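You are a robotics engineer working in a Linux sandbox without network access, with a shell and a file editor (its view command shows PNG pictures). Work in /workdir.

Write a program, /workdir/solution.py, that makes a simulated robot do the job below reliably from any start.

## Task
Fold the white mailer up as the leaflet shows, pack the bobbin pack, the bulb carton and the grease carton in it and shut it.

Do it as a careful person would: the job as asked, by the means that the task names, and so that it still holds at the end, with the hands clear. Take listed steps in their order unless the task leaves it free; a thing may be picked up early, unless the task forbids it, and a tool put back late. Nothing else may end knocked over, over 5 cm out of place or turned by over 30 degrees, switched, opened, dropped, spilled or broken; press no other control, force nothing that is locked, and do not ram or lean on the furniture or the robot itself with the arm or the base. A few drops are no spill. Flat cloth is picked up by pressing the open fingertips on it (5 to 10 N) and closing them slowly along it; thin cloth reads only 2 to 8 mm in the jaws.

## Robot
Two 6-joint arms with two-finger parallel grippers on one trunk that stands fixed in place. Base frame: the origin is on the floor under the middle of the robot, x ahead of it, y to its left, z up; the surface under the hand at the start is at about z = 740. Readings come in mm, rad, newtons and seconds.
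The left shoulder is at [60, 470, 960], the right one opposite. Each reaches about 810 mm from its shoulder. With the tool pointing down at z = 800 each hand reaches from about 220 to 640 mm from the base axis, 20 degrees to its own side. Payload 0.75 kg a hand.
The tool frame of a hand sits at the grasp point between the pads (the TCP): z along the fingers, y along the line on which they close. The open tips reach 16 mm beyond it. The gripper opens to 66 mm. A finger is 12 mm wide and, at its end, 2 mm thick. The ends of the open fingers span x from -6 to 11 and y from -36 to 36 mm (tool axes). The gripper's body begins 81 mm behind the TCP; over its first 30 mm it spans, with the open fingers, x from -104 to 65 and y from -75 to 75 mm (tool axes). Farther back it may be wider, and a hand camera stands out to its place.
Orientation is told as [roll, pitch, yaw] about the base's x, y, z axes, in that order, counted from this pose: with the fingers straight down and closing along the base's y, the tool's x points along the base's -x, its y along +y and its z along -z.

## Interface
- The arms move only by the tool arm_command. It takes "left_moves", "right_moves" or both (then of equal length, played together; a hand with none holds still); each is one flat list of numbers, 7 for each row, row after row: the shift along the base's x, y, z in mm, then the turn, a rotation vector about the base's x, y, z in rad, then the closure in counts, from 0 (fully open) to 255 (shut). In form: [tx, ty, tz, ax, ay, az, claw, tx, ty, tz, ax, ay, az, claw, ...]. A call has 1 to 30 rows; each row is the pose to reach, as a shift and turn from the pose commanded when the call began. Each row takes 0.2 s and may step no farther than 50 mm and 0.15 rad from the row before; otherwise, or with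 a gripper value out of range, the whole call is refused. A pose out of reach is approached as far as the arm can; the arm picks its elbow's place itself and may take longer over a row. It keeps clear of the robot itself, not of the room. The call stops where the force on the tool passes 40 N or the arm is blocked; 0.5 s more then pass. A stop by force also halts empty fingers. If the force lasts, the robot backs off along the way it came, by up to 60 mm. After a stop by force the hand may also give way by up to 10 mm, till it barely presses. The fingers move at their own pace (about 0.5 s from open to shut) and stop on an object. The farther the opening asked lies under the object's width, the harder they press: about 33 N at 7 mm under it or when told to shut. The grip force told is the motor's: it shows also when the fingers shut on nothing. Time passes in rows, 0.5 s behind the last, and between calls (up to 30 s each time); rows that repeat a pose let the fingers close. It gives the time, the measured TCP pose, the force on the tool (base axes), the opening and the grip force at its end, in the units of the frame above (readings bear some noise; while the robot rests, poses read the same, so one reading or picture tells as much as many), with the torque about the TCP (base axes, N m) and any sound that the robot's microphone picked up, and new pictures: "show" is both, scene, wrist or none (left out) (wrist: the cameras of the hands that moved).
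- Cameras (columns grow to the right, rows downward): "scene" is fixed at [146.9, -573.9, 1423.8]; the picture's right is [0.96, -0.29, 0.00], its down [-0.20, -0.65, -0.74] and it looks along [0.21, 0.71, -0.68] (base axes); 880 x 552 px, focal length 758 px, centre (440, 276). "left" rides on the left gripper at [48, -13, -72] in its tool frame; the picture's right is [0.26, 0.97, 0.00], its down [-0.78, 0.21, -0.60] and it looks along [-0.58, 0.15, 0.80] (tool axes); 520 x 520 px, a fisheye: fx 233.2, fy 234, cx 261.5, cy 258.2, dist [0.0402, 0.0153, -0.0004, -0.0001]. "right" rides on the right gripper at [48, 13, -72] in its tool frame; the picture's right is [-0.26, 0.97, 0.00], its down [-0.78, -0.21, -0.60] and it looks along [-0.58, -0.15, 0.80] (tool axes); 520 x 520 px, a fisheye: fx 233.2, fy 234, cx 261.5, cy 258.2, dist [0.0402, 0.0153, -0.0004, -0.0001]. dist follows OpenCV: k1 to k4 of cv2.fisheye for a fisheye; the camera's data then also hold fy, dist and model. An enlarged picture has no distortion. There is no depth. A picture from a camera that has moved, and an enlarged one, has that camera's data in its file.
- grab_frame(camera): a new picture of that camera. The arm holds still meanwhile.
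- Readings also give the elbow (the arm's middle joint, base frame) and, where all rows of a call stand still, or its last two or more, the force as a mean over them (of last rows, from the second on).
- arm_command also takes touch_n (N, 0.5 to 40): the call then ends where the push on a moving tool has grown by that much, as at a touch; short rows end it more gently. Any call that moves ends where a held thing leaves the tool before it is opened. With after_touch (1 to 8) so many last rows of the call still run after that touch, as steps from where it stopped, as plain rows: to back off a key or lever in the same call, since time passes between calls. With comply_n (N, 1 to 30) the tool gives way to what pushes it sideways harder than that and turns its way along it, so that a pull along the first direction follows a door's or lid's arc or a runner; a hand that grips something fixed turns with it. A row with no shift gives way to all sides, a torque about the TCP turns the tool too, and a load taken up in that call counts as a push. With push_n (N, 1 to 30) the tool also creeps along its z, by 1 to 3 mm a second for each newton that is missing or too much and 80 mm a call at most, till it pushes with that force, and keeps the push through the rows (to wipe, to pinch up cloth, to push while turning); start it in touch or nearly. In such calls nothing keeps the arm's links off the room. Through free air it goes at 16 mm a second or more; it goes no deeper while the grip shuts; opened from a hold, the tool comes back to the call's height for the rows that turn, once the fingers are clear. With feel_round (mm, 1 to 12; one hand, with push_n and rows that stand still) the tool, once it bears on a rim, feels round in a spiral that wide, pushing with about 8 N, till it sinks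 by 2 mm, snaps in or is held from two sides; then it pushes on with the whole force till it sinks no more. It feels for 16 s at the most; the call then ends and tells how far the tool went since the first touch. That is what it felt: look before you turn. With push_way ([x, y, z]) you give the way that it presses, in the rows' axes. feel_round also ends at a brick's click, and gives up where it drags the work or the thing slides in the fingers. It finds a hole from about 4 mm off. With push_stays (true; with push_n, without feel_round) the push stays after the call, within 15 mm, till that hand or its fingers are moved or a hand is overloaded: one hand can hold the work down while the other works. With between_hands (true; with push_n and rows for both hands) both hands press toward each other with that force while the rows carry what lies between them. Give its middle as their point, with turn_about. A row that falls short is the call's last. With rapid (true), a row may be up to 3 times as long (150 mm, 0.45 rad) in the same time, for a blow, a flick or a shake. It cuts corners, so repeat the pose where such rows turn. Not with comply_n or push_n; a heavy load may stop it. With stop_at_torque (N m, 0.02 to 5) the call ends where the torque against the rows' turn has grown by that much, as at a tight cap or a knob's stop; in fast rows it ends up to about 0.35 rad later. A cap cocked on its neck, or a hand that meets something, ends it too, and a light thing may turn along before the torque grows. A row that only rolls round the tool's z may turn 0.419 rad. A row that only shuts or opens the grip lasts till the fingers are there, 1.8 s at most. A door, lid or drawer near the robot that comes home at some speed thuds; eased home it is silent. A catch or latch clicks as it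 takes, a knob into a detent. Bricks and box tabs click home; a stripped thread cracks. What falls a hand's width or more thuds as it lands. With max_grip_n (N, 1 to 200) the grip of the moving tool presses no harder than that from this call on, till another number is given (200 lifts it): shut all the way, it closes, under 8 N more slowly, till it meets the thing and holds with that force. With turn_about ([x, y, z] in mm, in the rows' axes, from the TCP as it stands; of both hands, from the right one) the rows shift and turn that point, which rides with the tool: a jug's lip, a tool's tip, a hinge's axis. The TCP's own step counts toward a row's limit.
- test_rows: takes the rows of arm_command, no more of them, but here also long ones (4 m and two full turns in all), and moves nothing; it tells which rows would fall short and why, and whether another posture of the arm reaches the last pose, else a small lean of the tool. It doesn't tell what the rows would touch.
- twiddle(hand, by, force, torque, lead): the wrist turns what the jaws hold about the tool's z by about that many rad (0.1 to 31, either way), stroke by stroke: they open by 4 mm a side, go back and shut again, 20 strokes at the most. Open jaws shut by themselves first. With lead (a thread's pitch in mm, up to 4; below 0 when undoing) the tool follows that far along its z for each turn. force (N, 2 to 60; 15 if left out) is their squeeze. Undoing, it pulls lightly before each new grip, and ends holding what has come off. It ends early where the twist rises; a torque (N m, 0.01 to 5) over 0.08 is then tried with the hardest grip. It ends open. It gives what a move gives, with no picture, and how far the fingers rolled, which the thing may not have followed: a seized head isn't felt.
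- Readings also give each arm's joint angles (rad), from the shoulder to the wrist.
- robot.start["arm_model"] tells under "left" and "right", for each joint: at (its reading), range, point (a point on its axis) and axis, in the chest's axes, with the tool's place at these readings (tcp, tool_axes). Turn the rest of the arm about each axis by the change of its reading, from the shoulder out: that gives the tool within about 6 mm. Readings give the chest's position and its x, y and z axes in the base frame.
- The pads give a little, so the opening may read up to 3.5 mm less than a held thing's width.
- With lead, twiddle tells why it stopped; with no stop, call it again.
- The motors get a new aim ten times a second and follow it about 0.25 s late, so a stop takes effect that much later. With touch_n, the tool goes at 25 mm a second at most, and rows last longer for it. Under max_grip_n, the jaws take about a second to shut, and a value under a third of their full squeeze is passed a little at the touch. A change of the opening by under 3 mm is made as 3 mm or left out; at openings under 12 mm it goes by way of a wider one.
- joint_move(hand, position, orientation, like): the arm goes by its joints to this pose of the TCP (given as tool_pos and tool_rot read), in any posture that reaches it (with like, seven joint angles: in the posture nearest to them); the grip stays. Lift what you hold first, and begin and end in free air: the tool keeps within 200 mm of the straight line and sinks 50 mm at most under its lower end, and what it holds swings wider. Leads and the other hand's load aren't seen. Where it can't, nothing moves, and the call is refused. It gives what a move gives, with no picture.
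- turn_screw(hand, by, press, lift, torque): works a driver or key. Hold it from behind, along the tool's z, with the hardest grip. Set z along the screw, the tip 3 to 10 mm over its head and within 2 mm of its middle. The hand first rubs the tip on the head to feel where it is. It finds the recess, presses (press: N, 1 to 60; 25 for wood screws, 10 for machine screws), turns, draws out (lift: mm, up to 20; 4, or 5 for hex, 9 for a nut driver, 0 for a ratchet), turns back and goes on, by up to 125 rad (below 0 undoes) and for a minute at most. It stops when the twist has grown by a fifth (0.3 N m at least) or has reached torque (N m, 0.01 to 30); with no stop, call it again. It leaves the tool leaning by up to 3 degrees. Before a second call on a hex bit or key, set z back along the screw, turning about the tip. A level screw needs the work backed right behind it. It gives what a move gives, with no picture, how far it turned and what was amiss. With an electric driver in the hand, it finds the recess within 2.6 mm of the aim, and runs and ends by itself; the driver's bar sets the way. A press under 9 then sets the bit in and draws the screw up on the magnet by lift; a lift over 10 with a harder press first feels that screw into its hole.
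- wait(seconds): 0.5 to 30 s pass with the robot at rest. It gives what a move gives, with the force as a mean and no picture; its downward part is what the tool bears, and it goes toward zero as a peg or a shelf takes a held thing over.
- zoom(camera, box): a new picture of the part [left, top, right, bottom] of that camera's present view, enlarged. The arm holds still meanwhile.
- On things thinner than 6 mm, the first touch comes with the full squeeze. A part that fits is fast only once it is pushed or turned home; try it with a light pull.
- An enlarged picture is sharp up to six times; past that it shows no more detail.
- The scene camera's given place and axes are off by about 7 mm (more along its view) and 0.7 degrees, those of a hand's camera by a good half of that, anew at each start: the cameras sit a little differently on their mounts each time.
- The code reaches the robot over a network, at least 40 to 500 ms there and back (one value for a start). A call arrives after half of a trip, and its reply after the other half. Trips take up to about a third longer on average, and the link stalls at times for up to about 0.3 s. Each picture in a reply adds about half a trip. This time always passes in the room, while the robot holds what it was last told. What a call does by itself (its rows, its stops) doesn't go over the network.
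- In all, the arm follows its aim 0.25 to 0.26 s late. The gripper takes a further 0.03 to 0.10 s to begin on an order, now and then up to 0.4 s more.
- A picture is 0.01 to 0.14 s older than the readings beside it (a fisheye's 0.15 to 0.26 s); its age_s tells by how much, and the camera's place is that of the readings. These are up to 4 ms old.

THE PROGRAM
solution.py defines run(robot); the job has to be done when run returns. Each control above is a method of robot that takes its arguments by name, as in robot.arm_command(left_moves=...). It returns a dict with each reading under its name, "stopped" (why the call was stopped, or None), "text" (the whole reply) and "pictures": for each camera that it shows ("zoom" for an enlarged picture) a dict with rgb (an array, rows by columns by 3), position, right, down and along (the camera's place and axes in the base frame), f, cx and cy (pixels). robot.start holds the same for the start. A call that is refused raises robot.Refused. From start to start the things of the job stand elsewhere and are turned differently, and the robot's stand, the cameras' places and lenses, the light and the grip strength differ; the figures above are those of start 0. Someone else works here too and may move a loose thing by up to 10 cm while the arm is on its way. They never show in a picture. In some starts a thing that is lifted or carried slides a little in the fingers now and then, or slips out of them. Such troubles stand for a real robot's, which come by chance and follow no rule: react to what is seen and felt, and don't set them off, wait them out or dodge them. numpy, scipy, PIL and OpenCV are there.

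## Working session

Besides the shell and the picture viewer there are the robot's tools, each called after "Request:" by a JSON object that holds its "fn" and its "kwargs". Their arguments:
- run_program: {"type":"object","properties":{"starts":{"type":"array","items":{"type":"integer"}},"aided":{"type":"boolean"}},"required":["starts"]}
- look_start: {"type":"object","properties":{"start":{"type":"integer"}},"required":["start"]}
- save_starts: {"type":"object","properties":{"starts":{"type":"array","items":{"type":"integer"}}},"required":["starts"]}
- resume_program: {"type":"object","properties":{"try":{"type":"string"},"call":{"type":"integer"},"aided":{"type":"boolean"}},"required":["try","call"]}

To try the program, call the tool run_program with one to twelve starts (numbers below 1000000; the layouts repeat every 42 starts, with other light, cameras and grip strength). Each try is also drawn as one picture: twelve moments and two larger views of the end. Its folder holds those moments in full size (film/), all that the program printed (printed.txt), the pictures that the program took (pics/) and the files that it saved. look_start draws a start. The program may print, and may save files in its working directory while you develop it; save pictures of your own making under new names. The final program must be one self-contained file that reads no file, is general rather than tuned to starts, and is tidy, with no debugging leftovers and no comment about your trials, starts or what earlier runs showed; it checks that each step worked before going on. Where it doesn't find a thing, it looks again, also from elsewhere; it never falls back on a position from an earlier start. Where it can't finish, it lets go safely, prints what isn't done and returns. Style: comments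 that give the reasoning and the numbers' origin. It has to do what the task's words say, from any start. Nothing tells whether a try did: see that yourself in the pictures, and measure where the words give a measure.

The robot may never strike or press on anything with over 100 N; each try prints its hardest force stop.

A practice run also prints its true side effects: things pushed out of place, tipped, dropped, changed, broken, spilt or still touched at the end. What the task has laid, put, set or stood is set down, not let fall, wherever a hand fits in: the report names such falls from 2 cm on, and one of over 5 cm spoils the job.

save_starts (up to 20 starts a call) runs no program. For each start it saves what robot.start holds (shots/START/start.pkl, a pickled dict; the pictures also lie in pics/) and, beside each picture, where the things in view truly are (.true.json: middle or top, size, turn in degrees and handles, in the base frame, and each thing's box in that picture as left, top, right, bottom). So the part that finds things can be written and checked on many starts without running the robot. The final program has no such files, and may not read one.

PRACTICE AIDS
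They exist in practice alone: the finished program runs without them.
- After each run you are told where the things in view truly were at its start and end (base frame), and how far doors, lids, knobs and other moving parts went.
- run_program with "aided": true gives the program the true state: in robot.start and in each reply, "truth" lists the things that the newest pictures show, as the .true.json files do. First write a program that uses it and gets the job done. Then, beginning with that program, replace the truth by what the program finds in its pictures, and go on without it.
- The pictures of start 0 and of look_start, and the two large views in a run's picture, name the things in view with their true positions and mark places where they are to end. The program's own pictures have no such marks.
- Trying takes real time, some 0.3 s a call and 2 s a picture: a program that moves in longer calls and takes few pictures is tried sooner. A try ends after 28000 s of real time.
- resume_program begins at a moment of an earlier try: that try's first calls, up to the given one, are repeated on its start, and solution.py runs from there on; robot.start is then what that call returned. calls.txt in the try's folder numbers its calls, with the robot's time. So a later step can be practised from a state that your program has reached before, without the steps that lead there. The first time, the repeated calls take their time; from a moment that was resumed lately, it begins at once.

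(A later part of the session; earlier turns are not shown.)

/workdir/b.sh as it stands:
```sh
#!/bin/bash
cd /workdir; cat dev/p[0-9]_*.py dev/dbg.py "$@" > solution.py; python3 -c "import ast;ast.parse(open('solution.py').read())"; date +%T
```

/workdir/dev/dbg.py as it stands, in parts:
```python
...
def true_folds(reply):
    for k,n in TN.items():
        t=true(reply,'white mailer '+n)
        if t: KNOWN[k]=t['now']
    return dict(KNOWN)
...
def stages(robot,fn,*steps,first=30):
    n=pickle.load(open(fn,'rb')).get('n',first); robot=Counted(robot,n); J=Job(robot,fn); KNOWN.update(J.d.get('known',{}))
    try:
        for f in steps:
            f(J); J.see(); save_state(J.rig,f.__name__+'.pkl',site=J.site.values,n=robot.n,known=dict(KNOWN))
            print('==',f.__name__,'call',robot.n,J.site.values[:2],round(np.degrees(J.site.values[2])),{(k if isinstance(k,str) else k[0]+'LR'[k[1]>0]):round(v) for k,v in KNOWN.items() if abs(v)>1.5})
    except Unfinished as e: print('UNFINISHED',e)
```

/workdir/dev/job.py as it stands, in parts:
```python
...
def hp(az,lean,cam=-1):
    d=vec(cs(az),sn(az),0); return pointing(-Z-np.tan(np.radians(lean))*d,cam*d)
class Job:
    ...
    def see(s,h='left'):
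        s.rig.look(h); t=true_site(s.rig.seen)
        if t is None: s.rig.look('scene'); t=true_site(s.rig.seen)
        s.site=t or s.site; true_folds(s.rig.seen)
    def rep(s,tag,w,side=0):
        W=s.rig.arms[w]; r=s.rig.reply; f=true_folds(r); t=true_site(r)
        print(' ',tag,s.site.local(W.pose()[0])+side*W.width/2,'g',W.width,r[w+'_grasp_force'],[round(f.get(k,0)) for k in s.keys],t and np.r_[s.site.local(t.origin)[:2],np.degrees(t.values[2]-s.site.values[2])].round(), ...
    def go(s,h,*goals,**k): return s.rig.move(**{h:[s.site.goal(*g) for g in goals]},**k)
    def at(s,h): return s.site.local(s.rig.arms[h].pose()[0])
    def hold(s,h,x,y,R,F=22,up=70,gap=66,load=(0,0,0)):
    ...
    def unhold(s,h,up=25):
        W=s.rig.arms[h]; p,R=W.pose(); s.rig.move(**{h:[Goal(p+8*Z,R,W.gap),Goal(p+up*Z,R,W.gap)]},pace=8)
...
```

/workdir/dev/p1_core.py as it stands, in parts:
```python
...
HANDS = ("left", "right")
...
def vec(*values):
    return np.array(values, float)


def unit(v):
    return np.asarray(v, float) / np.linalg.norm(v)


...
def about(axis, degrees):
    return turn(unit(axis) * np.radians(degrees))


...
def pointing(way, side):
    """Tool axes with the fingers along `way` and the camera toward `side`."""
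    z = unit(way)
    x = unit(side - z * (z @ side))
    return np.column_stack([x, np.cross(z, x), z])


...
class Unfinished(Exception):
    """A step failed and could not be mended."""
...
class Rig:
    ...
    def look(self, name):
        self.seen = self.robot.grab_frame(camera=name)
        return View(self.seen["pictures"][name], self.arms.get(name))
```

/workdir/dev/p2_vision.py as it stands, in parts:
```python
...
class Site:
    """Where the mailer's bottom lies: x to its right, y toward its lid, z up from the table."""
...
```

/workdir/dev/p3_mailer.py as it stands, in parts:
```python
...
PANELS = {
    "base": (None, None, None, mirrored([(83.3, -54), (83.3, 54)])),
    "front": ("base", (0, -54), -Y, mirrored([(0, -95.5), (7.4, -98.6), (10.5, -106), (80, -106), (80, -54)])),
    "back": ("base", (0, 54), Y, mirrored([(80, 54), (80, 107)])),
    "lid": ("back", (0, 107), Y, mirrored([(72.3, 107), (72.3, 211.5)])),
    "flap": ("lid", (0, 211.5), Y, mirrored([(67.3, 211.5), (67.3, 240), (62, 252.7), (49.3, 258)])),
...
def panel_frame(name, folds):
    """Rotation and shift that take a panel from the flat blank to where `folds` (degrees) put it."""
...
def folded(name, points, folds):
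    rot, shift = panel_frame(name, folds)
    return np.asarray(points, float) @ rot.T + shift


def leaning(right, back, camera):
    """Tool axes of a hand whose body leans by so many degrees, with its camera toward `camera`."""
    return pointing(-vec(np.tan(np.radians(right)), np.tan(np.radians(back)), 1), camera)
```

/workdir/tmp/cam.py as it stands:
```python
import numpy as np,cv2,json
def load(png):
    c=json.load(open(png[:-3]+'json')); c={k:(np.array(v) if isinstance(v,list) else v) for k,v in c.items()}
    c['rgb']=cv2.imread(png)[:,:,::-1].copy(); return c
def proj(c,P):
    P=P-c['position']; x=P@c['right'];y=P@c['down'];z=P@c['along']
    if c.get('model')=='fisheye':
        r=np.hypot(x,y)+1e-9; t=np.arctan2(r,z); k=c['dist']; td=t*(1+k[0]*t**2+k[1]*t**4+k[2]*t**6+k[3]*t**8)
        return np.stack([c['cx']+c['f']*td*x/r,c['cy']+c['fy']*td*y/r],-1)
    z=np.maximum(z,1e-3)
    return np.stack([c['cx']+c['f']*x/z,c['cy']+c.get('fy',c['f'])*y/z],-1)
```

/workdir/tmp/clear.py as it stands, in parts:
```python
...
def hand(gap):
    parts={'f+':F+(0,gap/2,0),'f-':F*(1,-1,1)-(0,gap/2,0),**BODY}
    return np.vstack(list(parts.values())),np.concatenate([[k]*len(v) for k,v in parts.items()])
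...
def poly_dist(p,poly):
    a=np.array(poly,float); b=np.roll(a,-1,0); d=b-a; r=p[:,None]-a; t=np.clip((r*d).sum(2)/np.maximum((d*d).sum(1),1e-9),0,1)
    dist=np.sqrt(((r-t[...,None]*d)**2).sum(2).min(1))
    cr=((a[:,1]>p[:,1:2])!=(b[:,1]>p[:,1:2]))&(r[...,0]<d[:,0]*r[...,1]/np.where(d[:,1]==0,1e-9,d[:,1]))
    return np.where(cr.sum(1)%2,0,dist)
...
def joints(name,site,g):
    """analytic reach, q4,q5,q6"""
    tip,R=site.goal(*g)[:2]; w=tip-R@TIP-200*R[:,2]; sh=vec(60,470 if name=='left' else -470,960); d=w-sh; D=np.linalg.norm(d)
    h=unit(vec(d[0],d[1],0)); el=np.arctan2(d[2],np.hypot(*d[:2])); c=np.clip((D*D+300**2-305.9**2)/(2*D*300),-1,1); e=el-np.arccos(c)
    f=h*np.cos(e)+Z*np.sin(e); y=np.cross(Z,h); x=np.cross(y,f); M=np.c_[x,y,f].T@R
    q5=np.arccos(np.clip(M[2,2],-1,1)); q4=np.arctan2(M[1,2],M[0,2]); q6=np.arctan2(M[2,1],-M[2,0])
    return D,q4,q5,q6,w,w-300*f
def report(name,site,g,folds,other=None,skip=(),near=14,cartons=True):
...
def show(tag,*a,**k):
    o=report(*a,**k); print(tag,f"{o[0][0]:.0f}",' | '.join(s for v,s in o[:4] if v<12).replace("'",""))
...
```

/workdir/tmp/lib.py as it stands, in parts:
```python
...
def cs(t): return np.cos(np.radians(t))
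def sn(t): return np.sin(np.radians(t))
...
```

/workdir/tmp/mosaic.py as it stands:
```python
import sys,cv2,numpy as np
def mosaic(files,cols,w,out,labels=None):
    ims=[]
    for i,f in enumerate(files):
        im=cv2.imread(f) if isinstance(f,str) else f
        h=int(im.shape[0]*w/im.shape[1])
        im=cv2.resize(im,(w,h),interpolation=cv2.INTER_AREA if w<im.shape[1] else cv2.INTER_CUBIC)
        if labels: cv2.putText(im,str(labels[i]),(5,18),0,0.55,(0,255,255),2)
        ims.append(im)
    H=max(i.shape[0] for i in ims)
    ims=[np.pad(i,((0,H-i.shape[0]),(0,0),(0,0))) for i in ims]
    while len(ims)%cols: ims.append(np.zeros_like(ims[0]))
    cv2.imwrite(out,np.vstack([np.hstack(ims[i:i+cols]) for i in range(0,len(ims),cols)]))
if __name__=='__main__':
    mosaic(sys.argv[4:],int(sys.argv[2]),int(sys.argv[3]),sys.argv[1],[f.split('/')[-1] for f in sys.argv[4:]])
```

Request:
{"fn": "resume_program", "kwargs": {"try": "042_start39", "call": 100, "aided": true}}

```text
start 39: the program ran to its end; ended at 278 s after 15 calls; force stops 0; side effects: parcel right side is still touched; picture: runs/048_start39/film.png
truly, at the start (base frame, mm): white mailer middle [320.0, 115.0, 741.0], turned -90.0 degrees; bobbin pack middle [511.0, -94.0, 748.0], turned -104.0 degrees; white mailer inside top [324.0, 115.0, 743.0], turned -90.0 degrees; bulb carton middle [423.0, -125.0, 753.0], turned 169.0 degrees; grease carton middle [324.0, -195.0, 750.0], turned -52.0 degrees; white mailer left back ear middle [399.0, 219.0, 741.0], turned to 0.0 degrees (shut 90.0, open 0.0); white mailer back wall middle [400.0, 115.0, 741.0], turned to -0.0 degrees (shut 90.0, open 0.0); white mailer left outer wall middle [319.0, 225.0, 741.0], turned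 to -0.0 degrees (shut 90.0, open 0.0); white mailer left lid wing middle [480.0, 207.0, 741.0], turned to 0.0 degrees (shut 90.0, open 0.0); white mailer left wall top middle [319.0, 255.0, 741.0], turned to 0.0 degrees (shut 90.0, open 0.0); white mailer lid middle [479.0, 115.0, 741.0], turned to -0.0 degrees (shut 90.0, open 0.0); white mailer left inner wall middle [319.0, 284.0, 741.0], turned to 0.0 degrees (shut 90.0, open 0.0); white mailer left front ear middle [240.0, 218.0, 741.0], turned to -0.0 degrees (shut 90.0, open 0.0); white mailer front wall middle [239.0, 115.0, 741.0], turned to -0.0 degrees (shut 90.0, open 0.0); white mailer right back ear middle [399.0, 12.0, 741.0], turned to 0.0 degrees (shut 90.0, open 0.0); white mailer right lid wing middle [480.0, 24.0, 741.0], turned to 0.0 degrees (shut 90.0, open 0.0)
truly, at the end (base frame, mm): white mailer middle [379.0, 112.0, 742.0], turned -92.0 degrees; bobbin pack middle [511.0, -94.0, 748.0], turned -104.0 degrees; white mailer inside top [383.0, 112.0, 743.0], turned -92.0 degrees; bulb carton middle [423.0, -125.0, 753.0], turned 169.0 degrees; grease carton middle [324.0, -195.0, 750.0], turned -52.0 degrees; white mailer right outer wall middle [376.0, 2.0, 741.0], turned to -0.0 degrees (shut 90.0, open 0.0); white mailer right wall top middle [375.0, -28.0, 741.0], turned to 1.2 degrees (shut 90.0, open 0.0); white mailer front wall middle [299.0, 114.0, 742.0], turned to -0.0 degrees (shut 90.0, open 0.0); white mailer right inner wall middle [374.0, -57.0, 742.0], turned to -0.0 degrees (shut 90.0, open 0.0); white mailer right back ear middle [436.0, 7.0, 766.0], turned to -1.4 degrees (shut 90.0, open 0.0); white mailer right front ear middle [297.0, 11.0, 742.0], turned to 1.4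 degrees (shut 90.0, open 0.0); white mailer right lid wing middle [455.0, 18.0, 845.0], turned to 0.2 degrees (shut 90.0, open 0.0); white mailer back wall middle [439.0, 110.0, 768.0], turned to 76.6 degrees (shut 90.0, open 0.0); white mailer left front ear middle [303.0, 218.0, 742.0], turned to 0.1 degrees (shut 90.0, open 0.0); white mailer lid middle [457.0, 109.0, 844.0], turned to 0.5 degrees (shut 90.0, open 0.0); white mailer left outer wall middle [383.0, 222.0, 742.0], turned to -0.0 degrees (shut 90.0, open 0.0)
truly, parts that move: white mailer left back ear turns from 90 (shut) to 0 (open) degrees: 0 at the start, 0 to 0 on the way, 0 at the end; white mailer back wall turns from 90 (shut) to 0 (open) degrees: -0 at the start, -0 to 76.6 on the way, 76.6 at the end; white mailer left outer wall turns from 90 (shut) to 0 (open) degrees: -0 at the start, -0 to -0 on the way, -0 at the end; white mailer left lid wing turns from 90 (shut) to 0 (open) degrees: 0 at the start, 0 to 51.4 on the way, 51.4 at the end; white mailer left wall top turns from 90 (shut) to 0 (open) degrees: 0 at the start, 0 to 0 on the way, 0 at the end; white mailer lid turns from 90 (shut) to 0 (open) degrees: -0 at the start, -0 to 0.5 on the way, 0.5 at the end; white mailer left inner wall turns from 90 (shut) to 0 (open) degrees: 0 at the start, 0 to 0 on the way, 0 at the end; white mailer left front ear turns from 90 (shut) to 0 (open) degrees: -0 at the start, -0 to 0.1 on the way, 0.1 at the end
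  in [  33.  -105.6   -2.1] g 52.8 7.1 [0, 0, 0, 0] [0. 0. 0.] 
  eased [  31.  -101.6    1.3] g 33.3 3.4 [4, 0, 1, 0] [ 0.  5. -1.] 
  20 [ 30.  -98.2   9.8] g 26.2 3.4 [11, 2, 2, 0] [ 1.  8. -2.] 
  30 [ 29.7 -62.8  26.4] g 1.6 0.1 [0, 1, 0, 0] [ 1. 11. -3.] 
  42 [ 30.1 -57.3  33.8] g 0.0 26.3 [0, 1, 0, 0] [ 1. 11. -3.] 
  56 [ 30.6 -47.9  41.5] g 0.0 26.0 [0, 1, 0, 0] [ 1. 11. -3.] 
  off [  31.5 -112.4    7.8] g 40.0 0.0 [0, 1, 0, 0] [ 1. 11. -3.] 
UNFINISHED no lift
```

```bash
cd /workdir && cat > dev/e20.py <<'EOF'
def lift1(s,w,o,out,r,cam,top=38,F=8,L=22,clear=5,sidelean=0):
    W=s.rig.arms[w]; axis=np.cross(out,Z)
    R=about(axis,-2.6)@about(out,sidelean)@pointing(-Z,cam); side=R[:,1]*np.sign(R[:,1]@out)
    c=o+(r+clear-33)*out
    R=s.hold(w,c[0],c[1],R,F=L,up=50); side=R[:,1]*np.sign(R[:,1]@out); s.rep('down',w,side)
    c=c+1.5*Z; inner=c-33*side; g=66-clear
    for _ in range(2): s.go(w,*[(inner+side*g/2,R,0,-L*Z)]*2,touching=True,max_grip_n=F); s.rep('in',w,side)
    for a0,a1 in ((0,8),(8,16),(16,26),(26,top)):
        s.go(w,*[(inner+about(axis,a)@side*g/2,about(axis,a)@R,0,-L*Z) for a in np.linspace(a0,a1,4)[1:]],pace=3,touching=True); s.rep(a1,w,side)
    return inner,side,R,axis,g
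def front(J):
    J.keys=['front',('front ear',1),'back']
    J.unhold('right',40); J.go('right',([220,0,100],hp(5,20,-1),66)); J.see()
    inner,side,R,axis,g=lift1(J,'left',vec(-24,-54,0),-Y,52,X)
    J.rig.look('scene')
def run(robot): stages(robot,'/workdir/dev/prefront.pkl',front)
EOF
./b.sh dev/job.py dev/e20.py
```

```text
01:28:14
```

Request:
{"fn": "resume_program", "kwargs": {"try": "042_start39", "call": 100, "aided": true}}

```text
start 39: the program ran to its end; ended at 277 s after 20 calls; force stops 0; side effects: parcel is still touched; parcel front is still touched; picture: runs/049_start39/film.png
truly, at the start (base frame, mm): white mailer middle [320.0, 115.0, 741.0], turned -90.0 degrees; bobbin pack middle [511.0, -94.0, 748.0], turned -104.0 degrees; white mailer inside top [324.0, 115.0, 743.0], turned -90.0 degrees; bulb carton middle [423.0, -125.0, 753.0], turned 169.0 degrees; grease carton middle [324.0, -195.0, 750.0], turned -52.0 degrees; white mailer left back ear middle [399.0, 219.0, 741.0], turned to 0.0 degrees (shut 90.0, open 0.0); white mailer back wall middle [400.0, 115.0, 741.0], turned to -0.0 degrees (shut 90.0, open 0.0); white mailer left outer wall middle [319.0, 225.0, 741.0], turned to -0.0 degrees (shut 90.0, open 0.0); white mailer left lid wing middle [480.0, 207.0, 741.0], turned to 0.0 degrees (shut 90.0, open 0.0); white mailer left wall top middle [319.0, 255.0, 741.0], turned to 0.0 degrees (shut 90.0, open 0.0); white mailer lid middle [479.0, 115.0, 741.0], turned to -0.0 degrees (shut 90.0, open 0.0); white mailer left inner wall middle [319.0, 284.0, 741.0], turned to 0.0 degrees (shut 90.0, open 0.0); white mailer left front ear middle [240.0, 218.0, 741.0], turned to -0.0 degrees (shut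 90.0, open 0.0); white mailer front wall middle [239.0, 115.0, 741.0], turned to -0.0 degrees (shut 90.0, open 0.0); white mailer right back ear middle [399.0, 12.0, 741.0], turned to 0.0 degrees (shut 90.0, open 0.0); white mailer right lid wing middle [480.0, 24.0, 741.0], turned to 0.0 degrees (shut 90.0, open 0.0)
truly, at the end (base frame, mm): white mailer middle [364.0, 113.0, 741.0], turned -89.0 degrees; bobbin pack middle [511.0, -94.0, 748.0], turned -104.0 degrees; white mailer inside top [368.0, 113.0, 743.0], turned -89.0 degrees; bulb carton middle [423.0, -125.0, 753.0], turned 169.0 degrees; grease carton middle [324.0, -195.0, 750.0], turned -52.0 degrees; white mailer front wall middle [290.0, 111.0, 758.0], turned to 40.3 degrees (shut 90.0, open 0.0); white mailer left front ear middle [289.0, 215.0, 758.0], turned to 0.1 degrees (shut 90.0, open 0.0); white mailer left outer wall middle [362.0, 223.0, 742.0], turned to 0.0 degrees (shut 90.0, open 0.0); white mailer back wall middle [425.0, 114.0, 767.0], turned to 76.3 degrees (shut 90.0, open 0.0); white mailer left wall top middle [361.0, 253.0, 742.0], turned to 0.0 degrees (shut 90.0, open 0.0); white mailer right inner wall middle [368.0, -56.0, 742.0], turned to -0.0 degrees (shut 90.0, open 0.0); white mailer right front ear middle [293.0, 8.0, 758.0], turned to 0.0 degrees (shut 90.0, open 0.0); white mailer left back ear middle [423.0, 217.0, 766.0], turned to -1.4 degrees (shut 90.0, open 0.0); white mailer right wall top middle [367.0, -27.0, 742.0], turned to 1.1 degrees (shut 90.0, open 0.0); white mailer left inner wall middle [361.0, 282.0, 742.0], turned to 0.0 degrees (shut 90.0, open 0.0); white mailer right outer wall middle [367.0, 3.0, 742.0], turned to 0.0 degrees (shut 90.0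, open 0.0)
truly, parts that move: white mailer left back ear turns from 90 (shut) to 0 (open) degrees: 0 at the start, -1.4 to 0 on the way, -1.4 at the end; white mailer back wall turns from 90 (shut) to 0 (open) degrees: -0 at the start, -0 to 76.6 on the way, 76.3 at the end; white mailer left outer wall turns from 90 (shut) to 0 (open) degrees: -0 at the start, -0 to -0 on the way, 0 at the end; white mailer left lid wing turns from 90 (shut) to 0 (open) degrees: 0 at the start, 0 to 51.4 on the way, 51.4 at the end; white mailer left wall top turns from 90 (shut) to 0 (open) degrees: 0 at the start, 0 to 0 on the way, 0 at the end; white mailer lid turns from 90 (shut) to 0 (open) degrees: -0 at the start, -0 to 0.5 on the way, 0.5 at the end; white mailer left inner wall turns from 90 (shut) to 0 (open) degrees: 0 at the start, 0 to 0 on the way, 0 at the end; white mailer left front ear turns from 90 (shut) to 0 (open) degrees: -0 at the start, -0 to 0.1 on the way, 0.1 at the end
  hold left [-1.  1. -1.  1. -1.  1. -1.] -0.7 [ 3.3 -2.2 16.6]
  down [ -28.4 -113.    -2.3] g 65.3 0.0 [0, 0, 77] [0. 0. 0.] 
  in [ -28.4 -112.8   -2.3] g 61.4 5.1 [0, 0, 76] [-0. -3.  0.] 
  in [ -28.4 -112.9   -2.3] g 61.4 4.6 [0, 0, 76] [-0. -3.  0.] 
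  8 [ -28.2 -109.8    1.9] g 57.9 7.2 [8, 0, 76] [-0. -4.  0.] 
  16 [ -28.2 -108.8    5.7] g 57.3 6.1 [17, 0, 76] [-0. -4.  0.] 
  26 [ -27.9 -106.5   10.7] g 56.6 8.1 [28, 0, 76] [-0. -4.  0.] 
  38 [ -28.  -102.9   15.3] g 54.4 5.7 [40, 0, 76] [-0. -4.  0.] 
== front call 120 [364. 113.] -89 {'front': 40, 'back': 76, 'wingL': 51}
```

```bash
cd /workdir && cat >> dev/job.py <<'EOF'
    def level(s,h,x,y,R,F,up,want=0):
        """press both fingers down; end with the load shared or on the `want` side"""
        p=s.at(h); gap=66
        s.go(h,([*p[:2],max(up,p[2])],R,gap),([x,y,up],R,gap),([x,y,12],R,gap),max_grip_n=200)
        s.go(h,([x,y,2],R,gap),([x,y,2],R,gap,-F*Z),pace=4,touching=True)
        d=unit(np.cross(R[:,1],Z)); tilt=0; step=.8; last=0; log=[]
        sense=np.sign(np.cross(want,Z)@d) if np.any(want) else 0
        for _ in range(8):
            share=np.clip(vec(*s.rig.reply[h+'_torque'])@s.site.rot@d/max(s.rig.arms[h].force[2],5)/(gap/2000),-1,1); log.append(share)
            if share*last<0: step/=2
            if abs(share)<.6 or (step<.5 and share*sense>0): break
            last=share; tilt+=step*np.sign(share); s.go(h,([x,y,2],about(d,tilt)@R,gap,-F*Z),touching=True)
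        print('  level',h,np.array(log),round(tilt,1)); return about(d,tilt)@R
    def nip(s,w,o,out,r,cam,top=42,F=8,L=22,clear=5,sidelean=0,up=50):
        axis=np.cross(out,Z); R=about(axis,-2.6)@about(out,sidelean)@pointing(-Z,cam); c=o+(r+clear-33)*out
        R=s.level(w,c[0],c[1],R,L,up,want=-out); side=R[:,1]*np.sign(R[:,1]@out)
        inner=c+1.5*Z-33*side; g=66-clear
        s.go(w,*[(inner+side*g/2,R,0,-L*Z)]*4,touching=True,max_grip_n=F); s.rep('in',w,side)
        P=lambda a,claw,f:(inner+about(axis,a)@side*g/2,about(axis,a)@R,claw,-f*Z)
        s.go(w,*[P(a,0,L) for a in np.linspace(0,top,12)[1:]],pace=3,touching=True); s.rep('nip',w,side)
        s.go(w,P(top,66,L),P(top,66,L),P(top,66,0),touching=True,max_grip_n=200)
        p,R2,_,_=P(top,66,0); s.go(w,(p+8*Z+6*out,R2,66),(c+35*Z+12*out,R,66),pace=12); s.rep('off',w,side)
EOF
cat > dev/e21.py <<'EOF'
def front(J):
    J.keys=['front',('front ear',1),('outer',1),'back']
    J.unhold('right',40); J.go('right',([190,0,70],hp(5,30,-1),66)); J.see()
    o=vec(35,-54,0); J.nip('left',vec(24,-54,0),-Y,52,X)
    if true_folds(J.rig.reply)['front']<10: raise Unfinished('no lift')
    J.see(); J.hold('right',128,2,hp(5,31,-1),up=30,F=28,load=4*Y); J.see()
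    def S(d,z,lean):
        R=leaning(-(lean-9)*2,-lean,X); side=R[:,1]*np.sign(R[:,1]@-Y); return o-d*Y+z*Z-side*15,R,30
    side=-Y; P=[(48,6,9),(37,19,9),(25,30,9),(13,36,10),(1,41,11),(-12,41,12),(-22,37,13),(-30,30,14),(-36,20,14)]
    J.go('left',S(62,35,9),S(62,8,9))
    for a,b in((0,3),(3,5),(5,7),(7,9)): J.go('left',*[S(*p) for p in P[a:b]],pace=6,touching=True); J.rep(b,'left',side)
    J.robot.wait(seconds=15); J.rep('held','left',side)
    J.go('left',*[S(d,z+3,l) for d,z,l in P[:2:-1]],S(22,75,10),pace=10); J.rep('free','left',side)
def run(robot): stages(robot,'/workdir/dev/prefront.pkl',front)
EOF
./b.sh dev/job.py dev/e21.py
```

```text
01:32:44
```

Request:
{"fn": "resume_program", "kwargs": {"try": "042_start39", "call": 100, "aided": true}}

```text
start 39: the program ran to its end; ended at 313 s after 26 calls; force stops 0; side effects: parcel right side is still touched; parcel right roll is still touched; picture: runs/050_start39/film.png
truly, at the start (base frame, mm): white mailer middle [320.0, 115.0, 741.0], turned -90.0 degrees; bobbin pack middle [511.0, -94.0, 748.0], turned -104.0 degrees; white mailer inside top [324.0, 115.0, 743.0], turned -90.0 degrees; bulb carton middle [423.0, -125.0, 753.0], turned 169.0 degrees; grease carton middle [324.0, -195.0, 750.0], turned -52.0 degrees; white mailer left back ear middle [399.0, 219.0, 741.0], turned to 0.0 degrees (shut 90.0, open 0.0); white mailer back wall middle [400.0, 115.0, 741.0], turned to -0.0 degrees (shut 90.0, open 0.0); white mailer left outer wall middle [319.0, 225.0, 741.0], turned to -0.0 degrees (shut 90.0, open 0.0); white mailer left lid wing middle [480.0, 207.0, 741.0], turned to 0.0 degrees (shut 90.0, open 0.0); white mailer left wall top middle [319.0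, 255.0, 741.0], turned to 0.0 degrees (shut 90.0, open 0.0); white mailer lid middle [479.0, 115.0, 741.0], turned to -0.0 degrees (shut 90.0, open 0.0); white mailer left inner wall middle [319.0, 284.0, 741.0], turned to 0.0 degrees (shut 90.0, open 0.0); white mailer left front ear middle [240.0, 218.0, 741.0], turned to -0.0 degrees (shut 90.0, open 0.0); white mailer front wall middle [239.0, 115.0, 741.0], turned to -0.0 degrees (shut 90.0, open 0.0); white mailer right back ear middle [399.0, 12.0, 741.0], turned to 0.0 degrees (shut 90.0, open 0.0); white mailer right lid wing middle [480.0, 24.0, 741.0], turned to 0.0 degrees (shut 90.0, open 0.0)
truly, at the end (base frame, mm): white mailer middle [371.0, 111.0, 742.0], turned -89.0 degrees; bobbin pack middle [511.0, -94.0, 748.0], turned -104.0 degrees; white mailer inside top [375.0, 111.0, 743.0], turned -89.0 degrees; bulb carton middle [423.0, -125.0, 753.0], turned 169.0 degrees; grease carton middle [324.0, -195.0, 750.0], turned -52.0 degrees; white mailer right wall top middle [373.0, -29.0, 741.0], turned to 1.1 degrees (shut 90.0, open 0.0); white mailer right inner wall middle [373.0, -58.0, 742.0], turned to -0.0 degrees (shut 90.0, open 0.0); white mailer right outer wall middle [372.0, 1.0, 741.0], turned to -0.2 degrees (shut 90.0, open 0.0); white mailer right back ear middle [433.0, 9.0, 766.0], turned to -1.3 degrees (shut 90.0, open 0.0); white mailer right front ear middle [314.0, 7.0, 766.0], turned to -7.5 degrees (shut 90.0, open 0.0); white mailer front wall middle [315.0, 111.0, 768.0], turned to 86.3 degrees (shut 90.0, open 0.0); white mailer right lid wing middle [452.0, 21.0, 845.0], turned to 0.2 degrees (shut 90.0, open 0.0); white mailer back wall middle [432.0, 112.0, 767.0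], turned to 75.9 degrees (shut 90.0, open 0.0); white mailer lid middle [450.0, 112.0, 844.0], turned to 0.4 degrees (shut 90.0, open 0.0); white mailer left front ear middle [311.0, 214.0, 766.0], turned to -7.5 degrees (shut 90.0, open 0.0); white mailer left lid wing middle [435.0, 196.0, 848.0], turned to 51.4 degrees (shut 90.0, open 0.0)
truly, parts that move: white mailer left back ear turns from 90 (shut) to 0 (open) degrees: 0 at the start, 0 to 0 on the way, 0 at the end; white mailer back wall turns from 90 (shut) to 0 (open) degrees: -0 at the start, -0 to 76.6 on the way, 75.9 at the end; white mailer left outer wall turns from 90 (shut) to 0 (open) degrees: -0 at the start, -0 to 0.1 on the way, -0 at the end; white mailer left lid wing turns from 90 (shut) to 0 (open) degrees: 0 at the start, 0 to 51.4 on the way, 51.4 at the end; white mailer left wall top turns from 90 (shut) to 0 (open) degrees: 0 at the start, 0 to 0 on the way, 0 at the end; white mailer lid turns from 90 (shut) to 0 (open) degrees: -0 at the start, -0 to 0.5 on the way, 0.4 at the end; white mailer left inner wall turns from 90 (shut) to 0 (open) degrees: 0 at the start, 0 to 0 on the way, 0 at the end; white mailer left front ear turns from 90 (shut) to 0 (open) degrees: -0 at the start, -19 to 0.1 on the way, -7.5 at the end
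  level left [-1.   1.   0.3] -0.4
  in [  22.3 -107.5   -2.4] g 59.8 8.0 [0, 0, 0, 76] [-0. -1.  0.] 
  nip [ 22.4 -98.4  17. ] g 54.1 5.2 [45, 0, 0, 76] [-0. -1.  0.] 
  off [  23.9 -124.6   30.3] g 65.9 0.1 [19, 0, 0, 76] [2. 2. 0.] 
  hold right [-0.9  0.4  0. ] -0.3 [-1.9 -2.1 23. ]
  biased [ 0.3  0.2 -0.1] [-4.3 -2.5 22.8]
  3 [ 35.  -94.8  24.7] g 31.0 2.9 [38, 0, 0, 76] [0. 0. 0.] 
  5 [ 39.4 -68.1  38.5] g 30.7 2.2 [72, 0, 0, 76] [0. 1. 0.] 
  7 [ 40.1 -41.6  38.8] g 30.7 1.2 [111, 0, 0, 76] [0. 1. 0.] 
  9 [ 40.  -25.9  28.7] g 30.7 1.9 [140, -5, 0, 76] [0. 1. 0.] 
  held [ 40.  -25.9  28.7] g 30.7 1.9 [140, -5, 0, 76] [0. 1. 0.] 
  free [ 34.7 -75.9  76. ] g 30.1 0.0 [86, -8, 0, 76] [0. 1. 0.] 
== front call 126 [371. 111.] -89 {'front': 86, 'back': 76, 'front earL': -8, 'wingL': 51, 'front earR': -8}
```

```bash
cd /workdir && cp runs/050_start39/front.pkl dev/ && cat tmp/lib.py && cat > tmp/s10.py <<'EOF'
from clear import *
def ear(kind,side,th,az,lean,r=36,h=16,off=5,wall=None):
    sy=-1 if kind=='front' else 1
    folds={'front':84,'back':77,(kind+' ear',side):th}
    p=folded((kind+' ear',side),(side*(80+r),sy*(54+h),-off),folds)
    d=vec(side*cs(az),sy*sn(az),0)
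    return (p,pointing(-Z-np.tan(np.radians(lean))*d,-d),0),folds
for site in (Site(371,111,-np.pi/2),Site(385,40,-np.pi/2)):
  print(site.values)
  for side in(-1,1):
    h=HANDS[side>0]
    for kind in('front','back'):
        for th,az,lean in((-25,25,35),(0,25,35),(45,15,35),(90,0,35),(120,-15,35),(150,-25,35)):
            g,f=ear(kind,side,th,az,lean); f[kind+' ear',side]=max(th,0); f['wing',-1]=51
            if kind=='back': f['front ear',side]=85
            show(f'{h} {kind} {th}',h,site,g,f,skip=[(kind+' ear',side)],cartons=False)
EOF
cd tmp && python3 s10.py
```

```text
import sys,glob,json,pickle
sys.path.insert(0,'/workdir/tmp')
src=''.join(open(f).read() for f in sorted(glob.glob('/workdir/dev/p[0-9]_*.py')))+open('/workdir/dev/dbg.py').read()
exec(compile(src,'lib','exec'))
from mosaic import mosaic
from cam import load as loadpic
class Fake:
    def __init__(s,n): s.start=pickle.load(open(f'/workdir/shots/{n}/start.pkl','rb'))
def dots(im,uv,col,sc=1,r=1):
    for u in uv:
        if np.isfinite(u).all() and np.abs(u).max()<5000: cv2.circle(im,(int((u[0]+.5)*sc*16-8),int((u[1]+.5)*sc*16-8)),r*16,col,-1,cv2.LINE_AA,4)
def big(v,sc=3): return cv2.resize(v.picture['rgb'][:,:,::-1],None,fx=sc,fy=sc,interpolation=cv2.INTER_CUBIC)
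def cs(t): return np.cos(np.radians(t))
def sn(t): return np.sin(np.radians(t))
def rad(t): return vec(0,cs(t),sn(t))
def hp(az,lean,cam=-1):
    d=vec(cs(az),sn(az),0); return pointing(-Z-np.tan(np.radians(lean))*d,cam*d)
import itertools
[371.  111.   -1.6]
left front -25 -14 rail-slab:-0 | q4:-2.41 | q5:0.42
left front 0 0 rail-slab:14 | q5:0.41 | q4:-2.29
left front 45 3 q5:0.44
left front 90 7 rail@90-(wing, -1):17 | q5:0.56
left front 120 -14 rail@120-(wing, -1):0 | rail@90-lid:16
left front 150 -14 rail@120-(wing, -1):0 | rail@90-lid:8 | rail@90-(back ear, -1):22 | f+@39-front:16
left back -25 8 eye@88-(wing, -1):18
left back 0 7 eye@88-(wing, -1):17
left back 45 -7 eye@88-(wing, -1):3
left back 90 -9 eye@88-(wing, -1):1
left back 120 -8 f-@75-(wing, -1):1 | q5:0.43 | f+@33-(front ear, -1):13
left back 150 -11 rail@100-(wing, -1):1 | q5:0.31 | f+@48-(front ear, -1):9 | f-@57-lid:18
right front -25 -22 q5:0.04 | rail-slab:-0
right front 0 -21 q5:0.06 | rail-slab:14
right front 45 -10 q5:0.24
right front 90 5 q5:0.49 | rail@90-(wing, 1):19
right front 120 -10 rail@100-(wing, 1):2 | rail@90-lid:16
right front 150 -14 rail@120-(wing, 1):0 | rail@90-lid:8 | rail@90-(back ear, 1):22 | f-@39-front:16
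right back -25 -10 eye@88-(wing, 1):0 | reach:569
right back 0 -10 eye@88-(wing, 1):0
right back 45 -0 f+@57-(wing, 1):6
right back 90 -8 rail@90-(wing, 1):3 | q5:0.58
right back 120 -9 rail@90-(wing, 1):2 | q5:0.40 | f-@33-(front ear, 1):13
right back 150 -12 rail@100-(wing, 1):0 | q5:0.36 | f-@48-(front ear, 1):9 | q6:2.72
[385.   40.   -1.6]
left front -25 -8 q4:-2.43 | q5:0.28 | rail-slab:14
left front 0 -7 q5:0.28 | q4:-2.29
left front 45 -3 q5:0.36
left front 90 7 rail@90-(wing, -1):17 | q5:0.53
left front 120 -14 rail@120-(wing, -1):0 | rail@90-lid:16
left front 150 -14 rail@120-(wing, -1):0 | rail@90-lid:8 | rail@90-(back ear, -1):22 | f+@39-front:16
left back -25 8 eye@88-(wing, -1):18
left back 0 7 eye@88-(wing, -1):17
left back 45 -7 eye@88-(wing, -1):3
left back 90 -9 eye@88-(wing, -1):1 | q5:0.60
left back 120 -8 f-@75-(wing, -1):1 | q5:0.39 | f+@33-(front ear, -1):13
left back 150 -11 rail@100-(wing, -1):1 | q5:0.26 | f+@48-(front ear, -1):9 | f-@57-lid:18
right front -25 -16 q5:0.13 | q4:2.35 | rail-slab:14
right front 0 -16 q5:0.14 | q4:2.14
right front 45 -8 q5:0.27
right front 90 6 q5:0.49 | rail@90-(wing, 1):19
right front 120 -10 rail@100-(wing, 1):2 | rail@90-lid:16
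right front 150 -14 rail@120-(wing, 1):0 | rail@90-lid:8 | rail@90-(back ear, 1):22 | f-@39-front:16
right back -25 -10 eye@88-(wing, 1):0
right back 0 -10 eye@88-(wing, 1):0
right back 45 -0 f+@57-(wing, 1):6
right back 90 -8 rail@90-(wing, 1):3 | q5:0.58
right back 120 -9 rail@90-(wing, 1):2 | q5:0.37 | f-@33-(front ear, 1):13
right back 150 -12 rail@100-(wing, 1):0 | q5:0.27 | f-@48-(front ear, 1):9 | f+@57-lid:18
```

```bash
cd /workdir && cat > tmp/dp.py <<'EOF'
from clear import *
import itertools
def orient(az,lean,roll): return hp(az,lean,-1)@about(Z,roll)
FP=hand(0)[0][:2*len(F)]
def touch(panel,folds,p,R,sign=-1,pts=FP):
    """slide the closed fingers along the panel's normal until they touch its back; p is a point of the flat blank"""
    Rp,t=panel_frame(panel,folds); q=(pts@R.T)@Rp+vec(p[0],p[1],0); o=np.array(PANELS[panel][3])
    m=poly_dist(q[:,:2],o)==0
    if m.sum()<8: return None
    k=np.flatnonzero(m)[(-sign*q[m,2]).argmax()]; off=-q[k,2]+(3 if sign>0 else 0)
    return Rp@vec(p[0],p[1],off)+t,q[k,:2],off
def jm(h,sites,g):
    out=99
    for site in sites:
        D,q4,q5,q6,w,e=joints(h,site,g); out=min(out,(585-D)/2,min(q5-.35,2.05-q5)*60,(2.85-abs(q6))*60,(2.6-abs(q4))*60)
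    return out
def dp(layers,cap=8,wrot=.02,wq=1.5):
    """layers: lists of (margin,R,q,info)"""
    cost=[np.array([np.exp(-min(c[0],cap)/4) for c in L]) for L in layers]; acc=cost[0]; back=[]
    for A,B,c in zip(layers,layers[1:],cost[1:]):
        qa=np.array([a[2] for a in A]); qb=np.array([b[2] for b in B]); d=((qa[:,None]-qb[None])**2).sum(2)
        T=acc[:,None]+wq*d*.3; back.append(T.argmin(0)); acc=T.min(0)+c
    k=acc.argmin(); ks=[k]
    for b in back[::-1]: k=b[k]; ks.append(k)
    return [L[k] for L,k in zip(layers,ks[::-1])]
EOF
cat > tmp/s11.py <<'EOF'
from dp import *
import sys
kind,side=sys.argv[1],int(sys.argv[2]); h=HANDS[side>0]; sy=-1 if kind=='front' else 1; E=(kind+' ear',side)
sites=[Site(380,float(sys.argv[3]),-np.pi/2)]; layers=[]; wing=float(sys.argv[4])
for th in (0,30,60,90,115,140):
    f={'front':84,'back':77,E:th,('wing',side):wing}
    if kind=='back': f['front ear',side]=85
    L=[]
    for az,lean,roll,r in itertools.product(range(-90,91,15),(10,20,30,40,50,60),range(-180,180,30),(36,)):
        R=orient(az*sy if side>0 else 180-az*sy,lean,roll); p0=folded(E,(side*(80+r),sy*66,0),f)
        j=jm(h,sites,(p0,R,0))
        if j<0: continue
        t=touch(E,f,(side*(80+r),sy*66),R)
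        if t is None or t[2]<-20: continue
        g=(t[0],R,0); o=report(h,sites[0],g,f,skip=[E],cartons=False); o=[x for x in o if not x[1].startswith(('q','reach'))]
        rc=abs(t[1][0])-80; m=min(j,o[0][0],(rc-18))+min(t[2]+8,0)*.3
        L.append((m,R,np.array(joints(h,sites[0],g)[1:4]),(th,az,lean,roll,t[0],round(rc),round(abs(t[1][1])-54),round(t[2]),o[0][1])))
    layers.append(L)
print(kind,side)
for m,R,q,i in dp(layers): print(round(m),q,*i)
EOF
cd tmp && (python3 s11.py front -1 90 51 > o1.txt; python3 s11.py back -1 90 51 >> o1.txt) & (cd /workdir/tmp; python3 s11.py front 1 90 0 > o2.txt; python3 s11.py back 1 90 0 >> o2.txt); wait; cd /workdir/tmp; cat o1.txt o2.txt
```

```text
front -1
9 [-2.1  0.5  1.2] 0 15 40 90 [-116.   -70.1   11.9] 45 34 -13 f+@15-('outer', -1):18
10 [-1.9  0.5  1.1] 30 15 40 90 [-115.4  -44.6   14.6] 49 31 -7 f+@15-('outer', -1):18
9 [-1.9  0.5  1. ] 60 15 40 90 [-101.5  -26.2   16.5] 41 12 -2 f+@15-('outer', -1):20
8 [-1.8  0.5  0.9] 90 15 40 90 [-84.  -19.5  17.2] 31 13 -2 rail@90-('wing', -1):29
6 [-1.8  0.5  0.9] 115 15 40 90 [-69.9 -20.4  17.1] 33 13 -4 f-@54-front:16
1 [-1.9  0.4  0.9] 140 15 40 90 [-56.7 -27.2  16.4] 35 13 -5 f+@54-front:7
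back -1
11 [-1.1  0.8  1.6] 0 0 40 150 [-116.    73.4    9.3] 46 36 -16 rail@90-('wing', -1):24
11 [-1.5  0.5  1.7] 30 -15 40 150 [-116.9   48.8   15. ] 47 35 -10 f+@15-('outer', -1):17
10 [-1.6  0.5  1.8] 60 -15 40 150 [-102.7   29.    19.6] 42 34 -4 d405@110-('wing', -1):23
7 [-1.9  0.7  1.6] 90 -15 50 120 [-82.9  21.6  21.3] 33 16 -1 rail@90-('inner', -1):18
4 [-1.9  0.7  1.6] 115 -15 50 120 [-68.7  23.1  20.9] 33 16 -3 rail@90-('inner', -1):14
-1 [-2.4  0.6  1.8] 140 -30 50 120 [-55.3  30.8  19.2] 34 16 -3 f-@54-('front ear', -1):5
front 1
8 [ 0.2  0.8 -2. ] 0 -15 10 120 [116.  -75.8  11.3] 29 44 -19 d405-slab:29
18 [ 0.2  0.8 -2. ] 30 -15 10 120 [120.5 -53.5  13.6] 39 38 -17 f-@45-front:26
15 [ 0.2  0.9 -2. ] 60 -15 10 120 [109.7 -31.   16. ] 47 35 -12 f-@42-front:21
10 [ 0.2  1.  -2. ] 90 -15 10 120 [ 93.3 -19.5  17.2] 29 43 -12 eye@88-('wing', 1):21
8 [ 0.1  1.  -2.2] 115 0 10 90 [ 78.4 -16.5  17.5] 28 46 -14 eye@88-('wing', 1):26
10 [ 0.1  1.  -2.2] 140 0 10 90 [ 62.7 -20.   17.1] 35 42 -15 f+@48-front:18
back 1
4 [0.9 0.9 2.4] 0 15 40 60 [116.   71.2   9.8] 49 32 -13 rail@90-('wing', 1):17
7 [1.1 0.6 2.5] 30 0 40 60 [116.1  47.4  15.3] 49 19 -8 eye@88-('wing', 1):18
6 [0.6 0.5 2.2] 60 -15 30 0 [105.5  30.6  19.2] 48 29 -7 f+@57-('wing', 1):18
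8 [-0.2  0.7  1.7] 90 -60 20 -120 [91.2 21.6 21.3] 49 31 -10 rail@90-lid:19
4 [-0.4  1.   1.8] 115 -90 20 -150 [71.1 22.  21.2] 47 32 -5 f-@54-('front ear', 1):10
4 [-0.6  0.8  2.2] 140 -75 30 -120 [54.3 32.  18.9] 41 11 -1 rail@90-front:15
```

```bash
cd /workdir && cat > tmp/s12.py <<'EOF'
from dp import *
import sys
kind=sys.argv[1]; sy=-1 if kind=='front' else 1; E=(kind+' ear',1)
sites=[Site(385,float(sys.argv[2]),-np.pi/2)]; layers=[]
M=np.diag([-1.,1,1]); My=np.diag([1.,-1,1])
for th in (0,30,60,90,115,138):
    f={'front':84,'back':77,E:th,(kind+' ear',-1):th,('wing',-1):51}
    if kind=='back': f['front ear',1]=f['front ear',-1]=78
    L=[]
    for az,lean,roll,r in itertools.product(range(-120,91,15),(0,10,20,30,40,50,60),range(-180,180,30),(34,)):
        if lean==0 and az: continue
        R=orient(az*sy,lean,roll); p0=folded(E,(80+r,sy*66,0),f)
        j=min(jm('right',sites,(p0,R,0)),jm('left',sites,(M@p0,M@R@My,0)))
        if j<-3: continue
        t=touch(E,f,(80+r,sy*66),R)
        if t is None or t[2]<-20: continue
        g=(t[0],R,0); gl=(M@t[0],M@R@My,0)
        o=report('right',sites[0],g,f,skip=[E],cartons=False)+report('left',sites[0],gl,f,skip=[(E[0],-1)],cartons=False); o=sorted(x for x in o if not x[1].startswith(('q','reach')))
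        rc=abs(t[1][0])-80; m=min(j+3,o[0][0],(rc-18))+min(t[2]+10,0)*.3
        L.append((m,R,np.r_[joints('right',sites[0],g)[1:4],joints('left',sites[0],gl)[1:4]]*.7,(th,az,lean,roll,t[0],round(rc),round(abs(t[1][1])-54),round(t[2]),o[0][1])))
    layers.append(L)
print(kind)
for m,R,q,i in dp(layers): print(round(m),q/.7,*i)
EOF
cd tmp && (python3 s12.py front 90 > o1.txt) & (cd /workdir/tmp; python3 s12.py back 90 > o2.txt); wait; cd /workdir/tmp; cat o1.txt o2.txt
```

```text
front
8 [ 0.1  0.7 -1.4 -0.2  0.4  1.8] 0 15 10 120 [114.  -75.7  11.3] 36 41 -19 f+@45-front:22
9 [ 0.   0.8 -1.6 -0.1  0.4  2. ] 30 30 10 90 [117.4 -52.1  13.8] 40 39 -14 f+@45-front:18
7 [-0.1  0.8 -1.8 -0.   0.5  2.1] 60 45 10 60 [107.7 -32.1  15.9] 41 37 -11 f+@42-front:11
8 [ 0.   0.9 -1.6 -0.1  0.5  2. ] 90 30 10 90 [ 97.4 -21.4  17. ] 28 45 -16 eye@88-('wing', -1):21
6 [ 0.1  0.9 -1.4 -0.2  0.6  1.8] 115 15 10 120 [ 78.5 -18.6  17.3] 40 39 -13 f+@45-front:11
1 [ 0.1  1.  -1.2 -0.2  0.7  1.5] 138 0 10 150 [ 65.6 -20.6  17.1] 23 48 -15 rail@120-('wing', -1):17
back
7 [ 0.9  1.2 -1.9 -0.9  1.3  2.3] 0 30 50 -180 [114.   68.3  10.5] 46 34 -10 eye-table:17
12 [ 1.2  0.9 -2.  -1.1  1.   2.4] 30 15 50 -180 [113.2  46.5  15.5] 47 30 -6 eye-table:22
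16 [ 1.5  0.6 -2.1 -1.4  0.8  2.5] 60 0 50 -180 [101.8  30.7  19.2] 34 16 -4 eye-table:26
2 [ 1.4  0.6 -2.  -1.5  0.8  2.5] 90 0 50 -180 [84.8 23.6 20.8] 35 16 -3 rail@90-('wing', 1):12
2 [-0.4  1.  -2.4  0.5  0.6  2.4] 115 -90 20 -30 [74.3 22.7 21. ] 48 31 -8 rail@90-('wing', -1):12
4 [-0.6  1.  -2.3  0.9  0.5  2. ] 138 -90 30 -30 [58.8 30.1 19.3] 35 15 -5 rail@90-('wing', -1):15
```

```bash
cd /workdir && cat > tmp/s13.py <<'EOF'
from dp import *
import sys
kind='back'; sy=1; E=(kind+' ear',1); gap=float(sys.argv[1])
sites=[Site(385,90,-np.pi/2)]; layers=[]
M=np.diag([-1.,1,1]); My=np.diag([1.,-1,1])
for th in (0,30,60,90,115,135):
    f={'front':84,'back':77,E:th,(kind+' ear',-1):th,('wing',-1):51}
    L=[]; Rp,_=panel_frame(E,f)
    for az,lean,roll,r in itertools.product(range(-120,61,15),(10,20,30,40),range(-180,180,30),(36,)):
        R=orient(az*sy,lean,roll); p0=folded(E,(80+r,sy*66,0),f)
        for s in(1,-1):
            if s*R[:,1]@Rp[:,2]>-.2: continue
            c=-s*R[:,1]*gap/2
            j=min(jm('right',sites,(p0+c,R,0)),jm('left',sites,(M@(p0+c),M@R@My,0)))
            if j<-3: continue
            t=touch(E,f,(80+r,sy*66),R,pts=F*(1,s,1))
            if t is None or t[2]<-20: continue
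            g=(t[0]+c,R,gap); gl=(M@g[0],M@R@My,gap); z2=(t[0]+2*c)[2]
            if z2<9: continue
            o=report('right',sites[0],g,f,skip=[E],cartons=True)+report('left',sites[0],gl,f,skip=[(E[0],-1)],cartons=False); o=sorted(x for x in o if not x[1].startswith(('q','reach')))
            rc=abs(t[1][0])-80; m=min(j+3,o[0][0],(rc-18))+min(t[2]+10,0)*.3
            L.append((m,R,np.r_[np.r_[joints('right',sites[0],g)[1:4],joints('left',sites[0],gl)[1:4]]*.7,s*10],(th,az,lean,roll,s,t[0],round(rc),round(abs(t[1][1])-54),round(t[2]),o[0][1])))
    layers.append(L)
print(kind,gap)
for m,R,q,i in dp(layers): print(round(m),q[:6]/.7,*i)
EOF
cd tmp && (python3 s13.py 64 > o1.txt) & (cd /workdir/tmp; python3 s13.py 40 > o2.txt); wait; cd /workdir/tmp; cat o1.txt o2.txt
```

```text
back 64.0
4 [ 1.   0.6 -1.1 -1.2  0.7  1.7] 0 0 40 -150 -1 [116.   61.7  12. ] 49 16 -4 d405@110-('wing', 1):17
6 [ 1.1  0.6 -1.1 -1.2  0.7  1.7] 30 0 40 -150 -1 [112.   40.5  16.9] 32 15 0 d405@110-('wing', 1):19
3 [ 1.   0.3 -0.3 -1.5  0.5  1.1] 60 -15 40 -120 -1 [100.6  27.8  19.9] 40 9 -2 rail@90-('wing', -1):18
9 [-0.6  1.   1.4  0.9  0.6 -1.7] 90 -90 30 -180 -1 [81.5 21.6 21.3] 40 8 0 eye@88-front:19
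6 [-0.5  1.1  1.4  0.8  0.6 -1.6] 115 -90 30 -180 -1 [67.6 23.6 20.8] 33 16 -2 eye@88-front:18
3 [-0.5  0.9  1.1  0.9  0.4 -1.4] 135 -75 30 -180 -1 [58.  28.5 19.7] 34 16 -3 eye@88-front:14
back 40.0
4 [ 1.   0.6 -1.1 -1.2  0.7  1.7] 0 0 40 -150 -1 [116.   61.7  12. ] 49 16 -4 eye-table:14
6 [ 1.1  0.6 -1.1 -1.2  0.7  1.7] 30 0 40 -150 -1 [112.   40.5  16.9] 32 15 0 d405@110-('wing', 1):19
3 [ 1.1  0.3 -0.4 -1.5  0.5  1.2] 60 -15 40 -120 -1 [100.6  27.8  19.9] 40 9 -2 f-@69-('wing', -1):13
9 [-0.6  1.   1.4  0.9  0.5 -1.7] 90 -90 30 -180 -1 [81.5 21.6 21.3] 40 8 0 eye@88-front:19
7 [-0.6  1.   1.4  0.9  0.6 -1.7] 115 -90 30 -180 -1 [67.6 23.6 20.8] 33 16 -2 eye@88-front:18
3 [-0.5  0.8  1.2  0.9  0.4 -1.5] 135 -75 30 -180 -1 [58.  28.5 19.7] 34 16 -3 d405@110-flap:16
```

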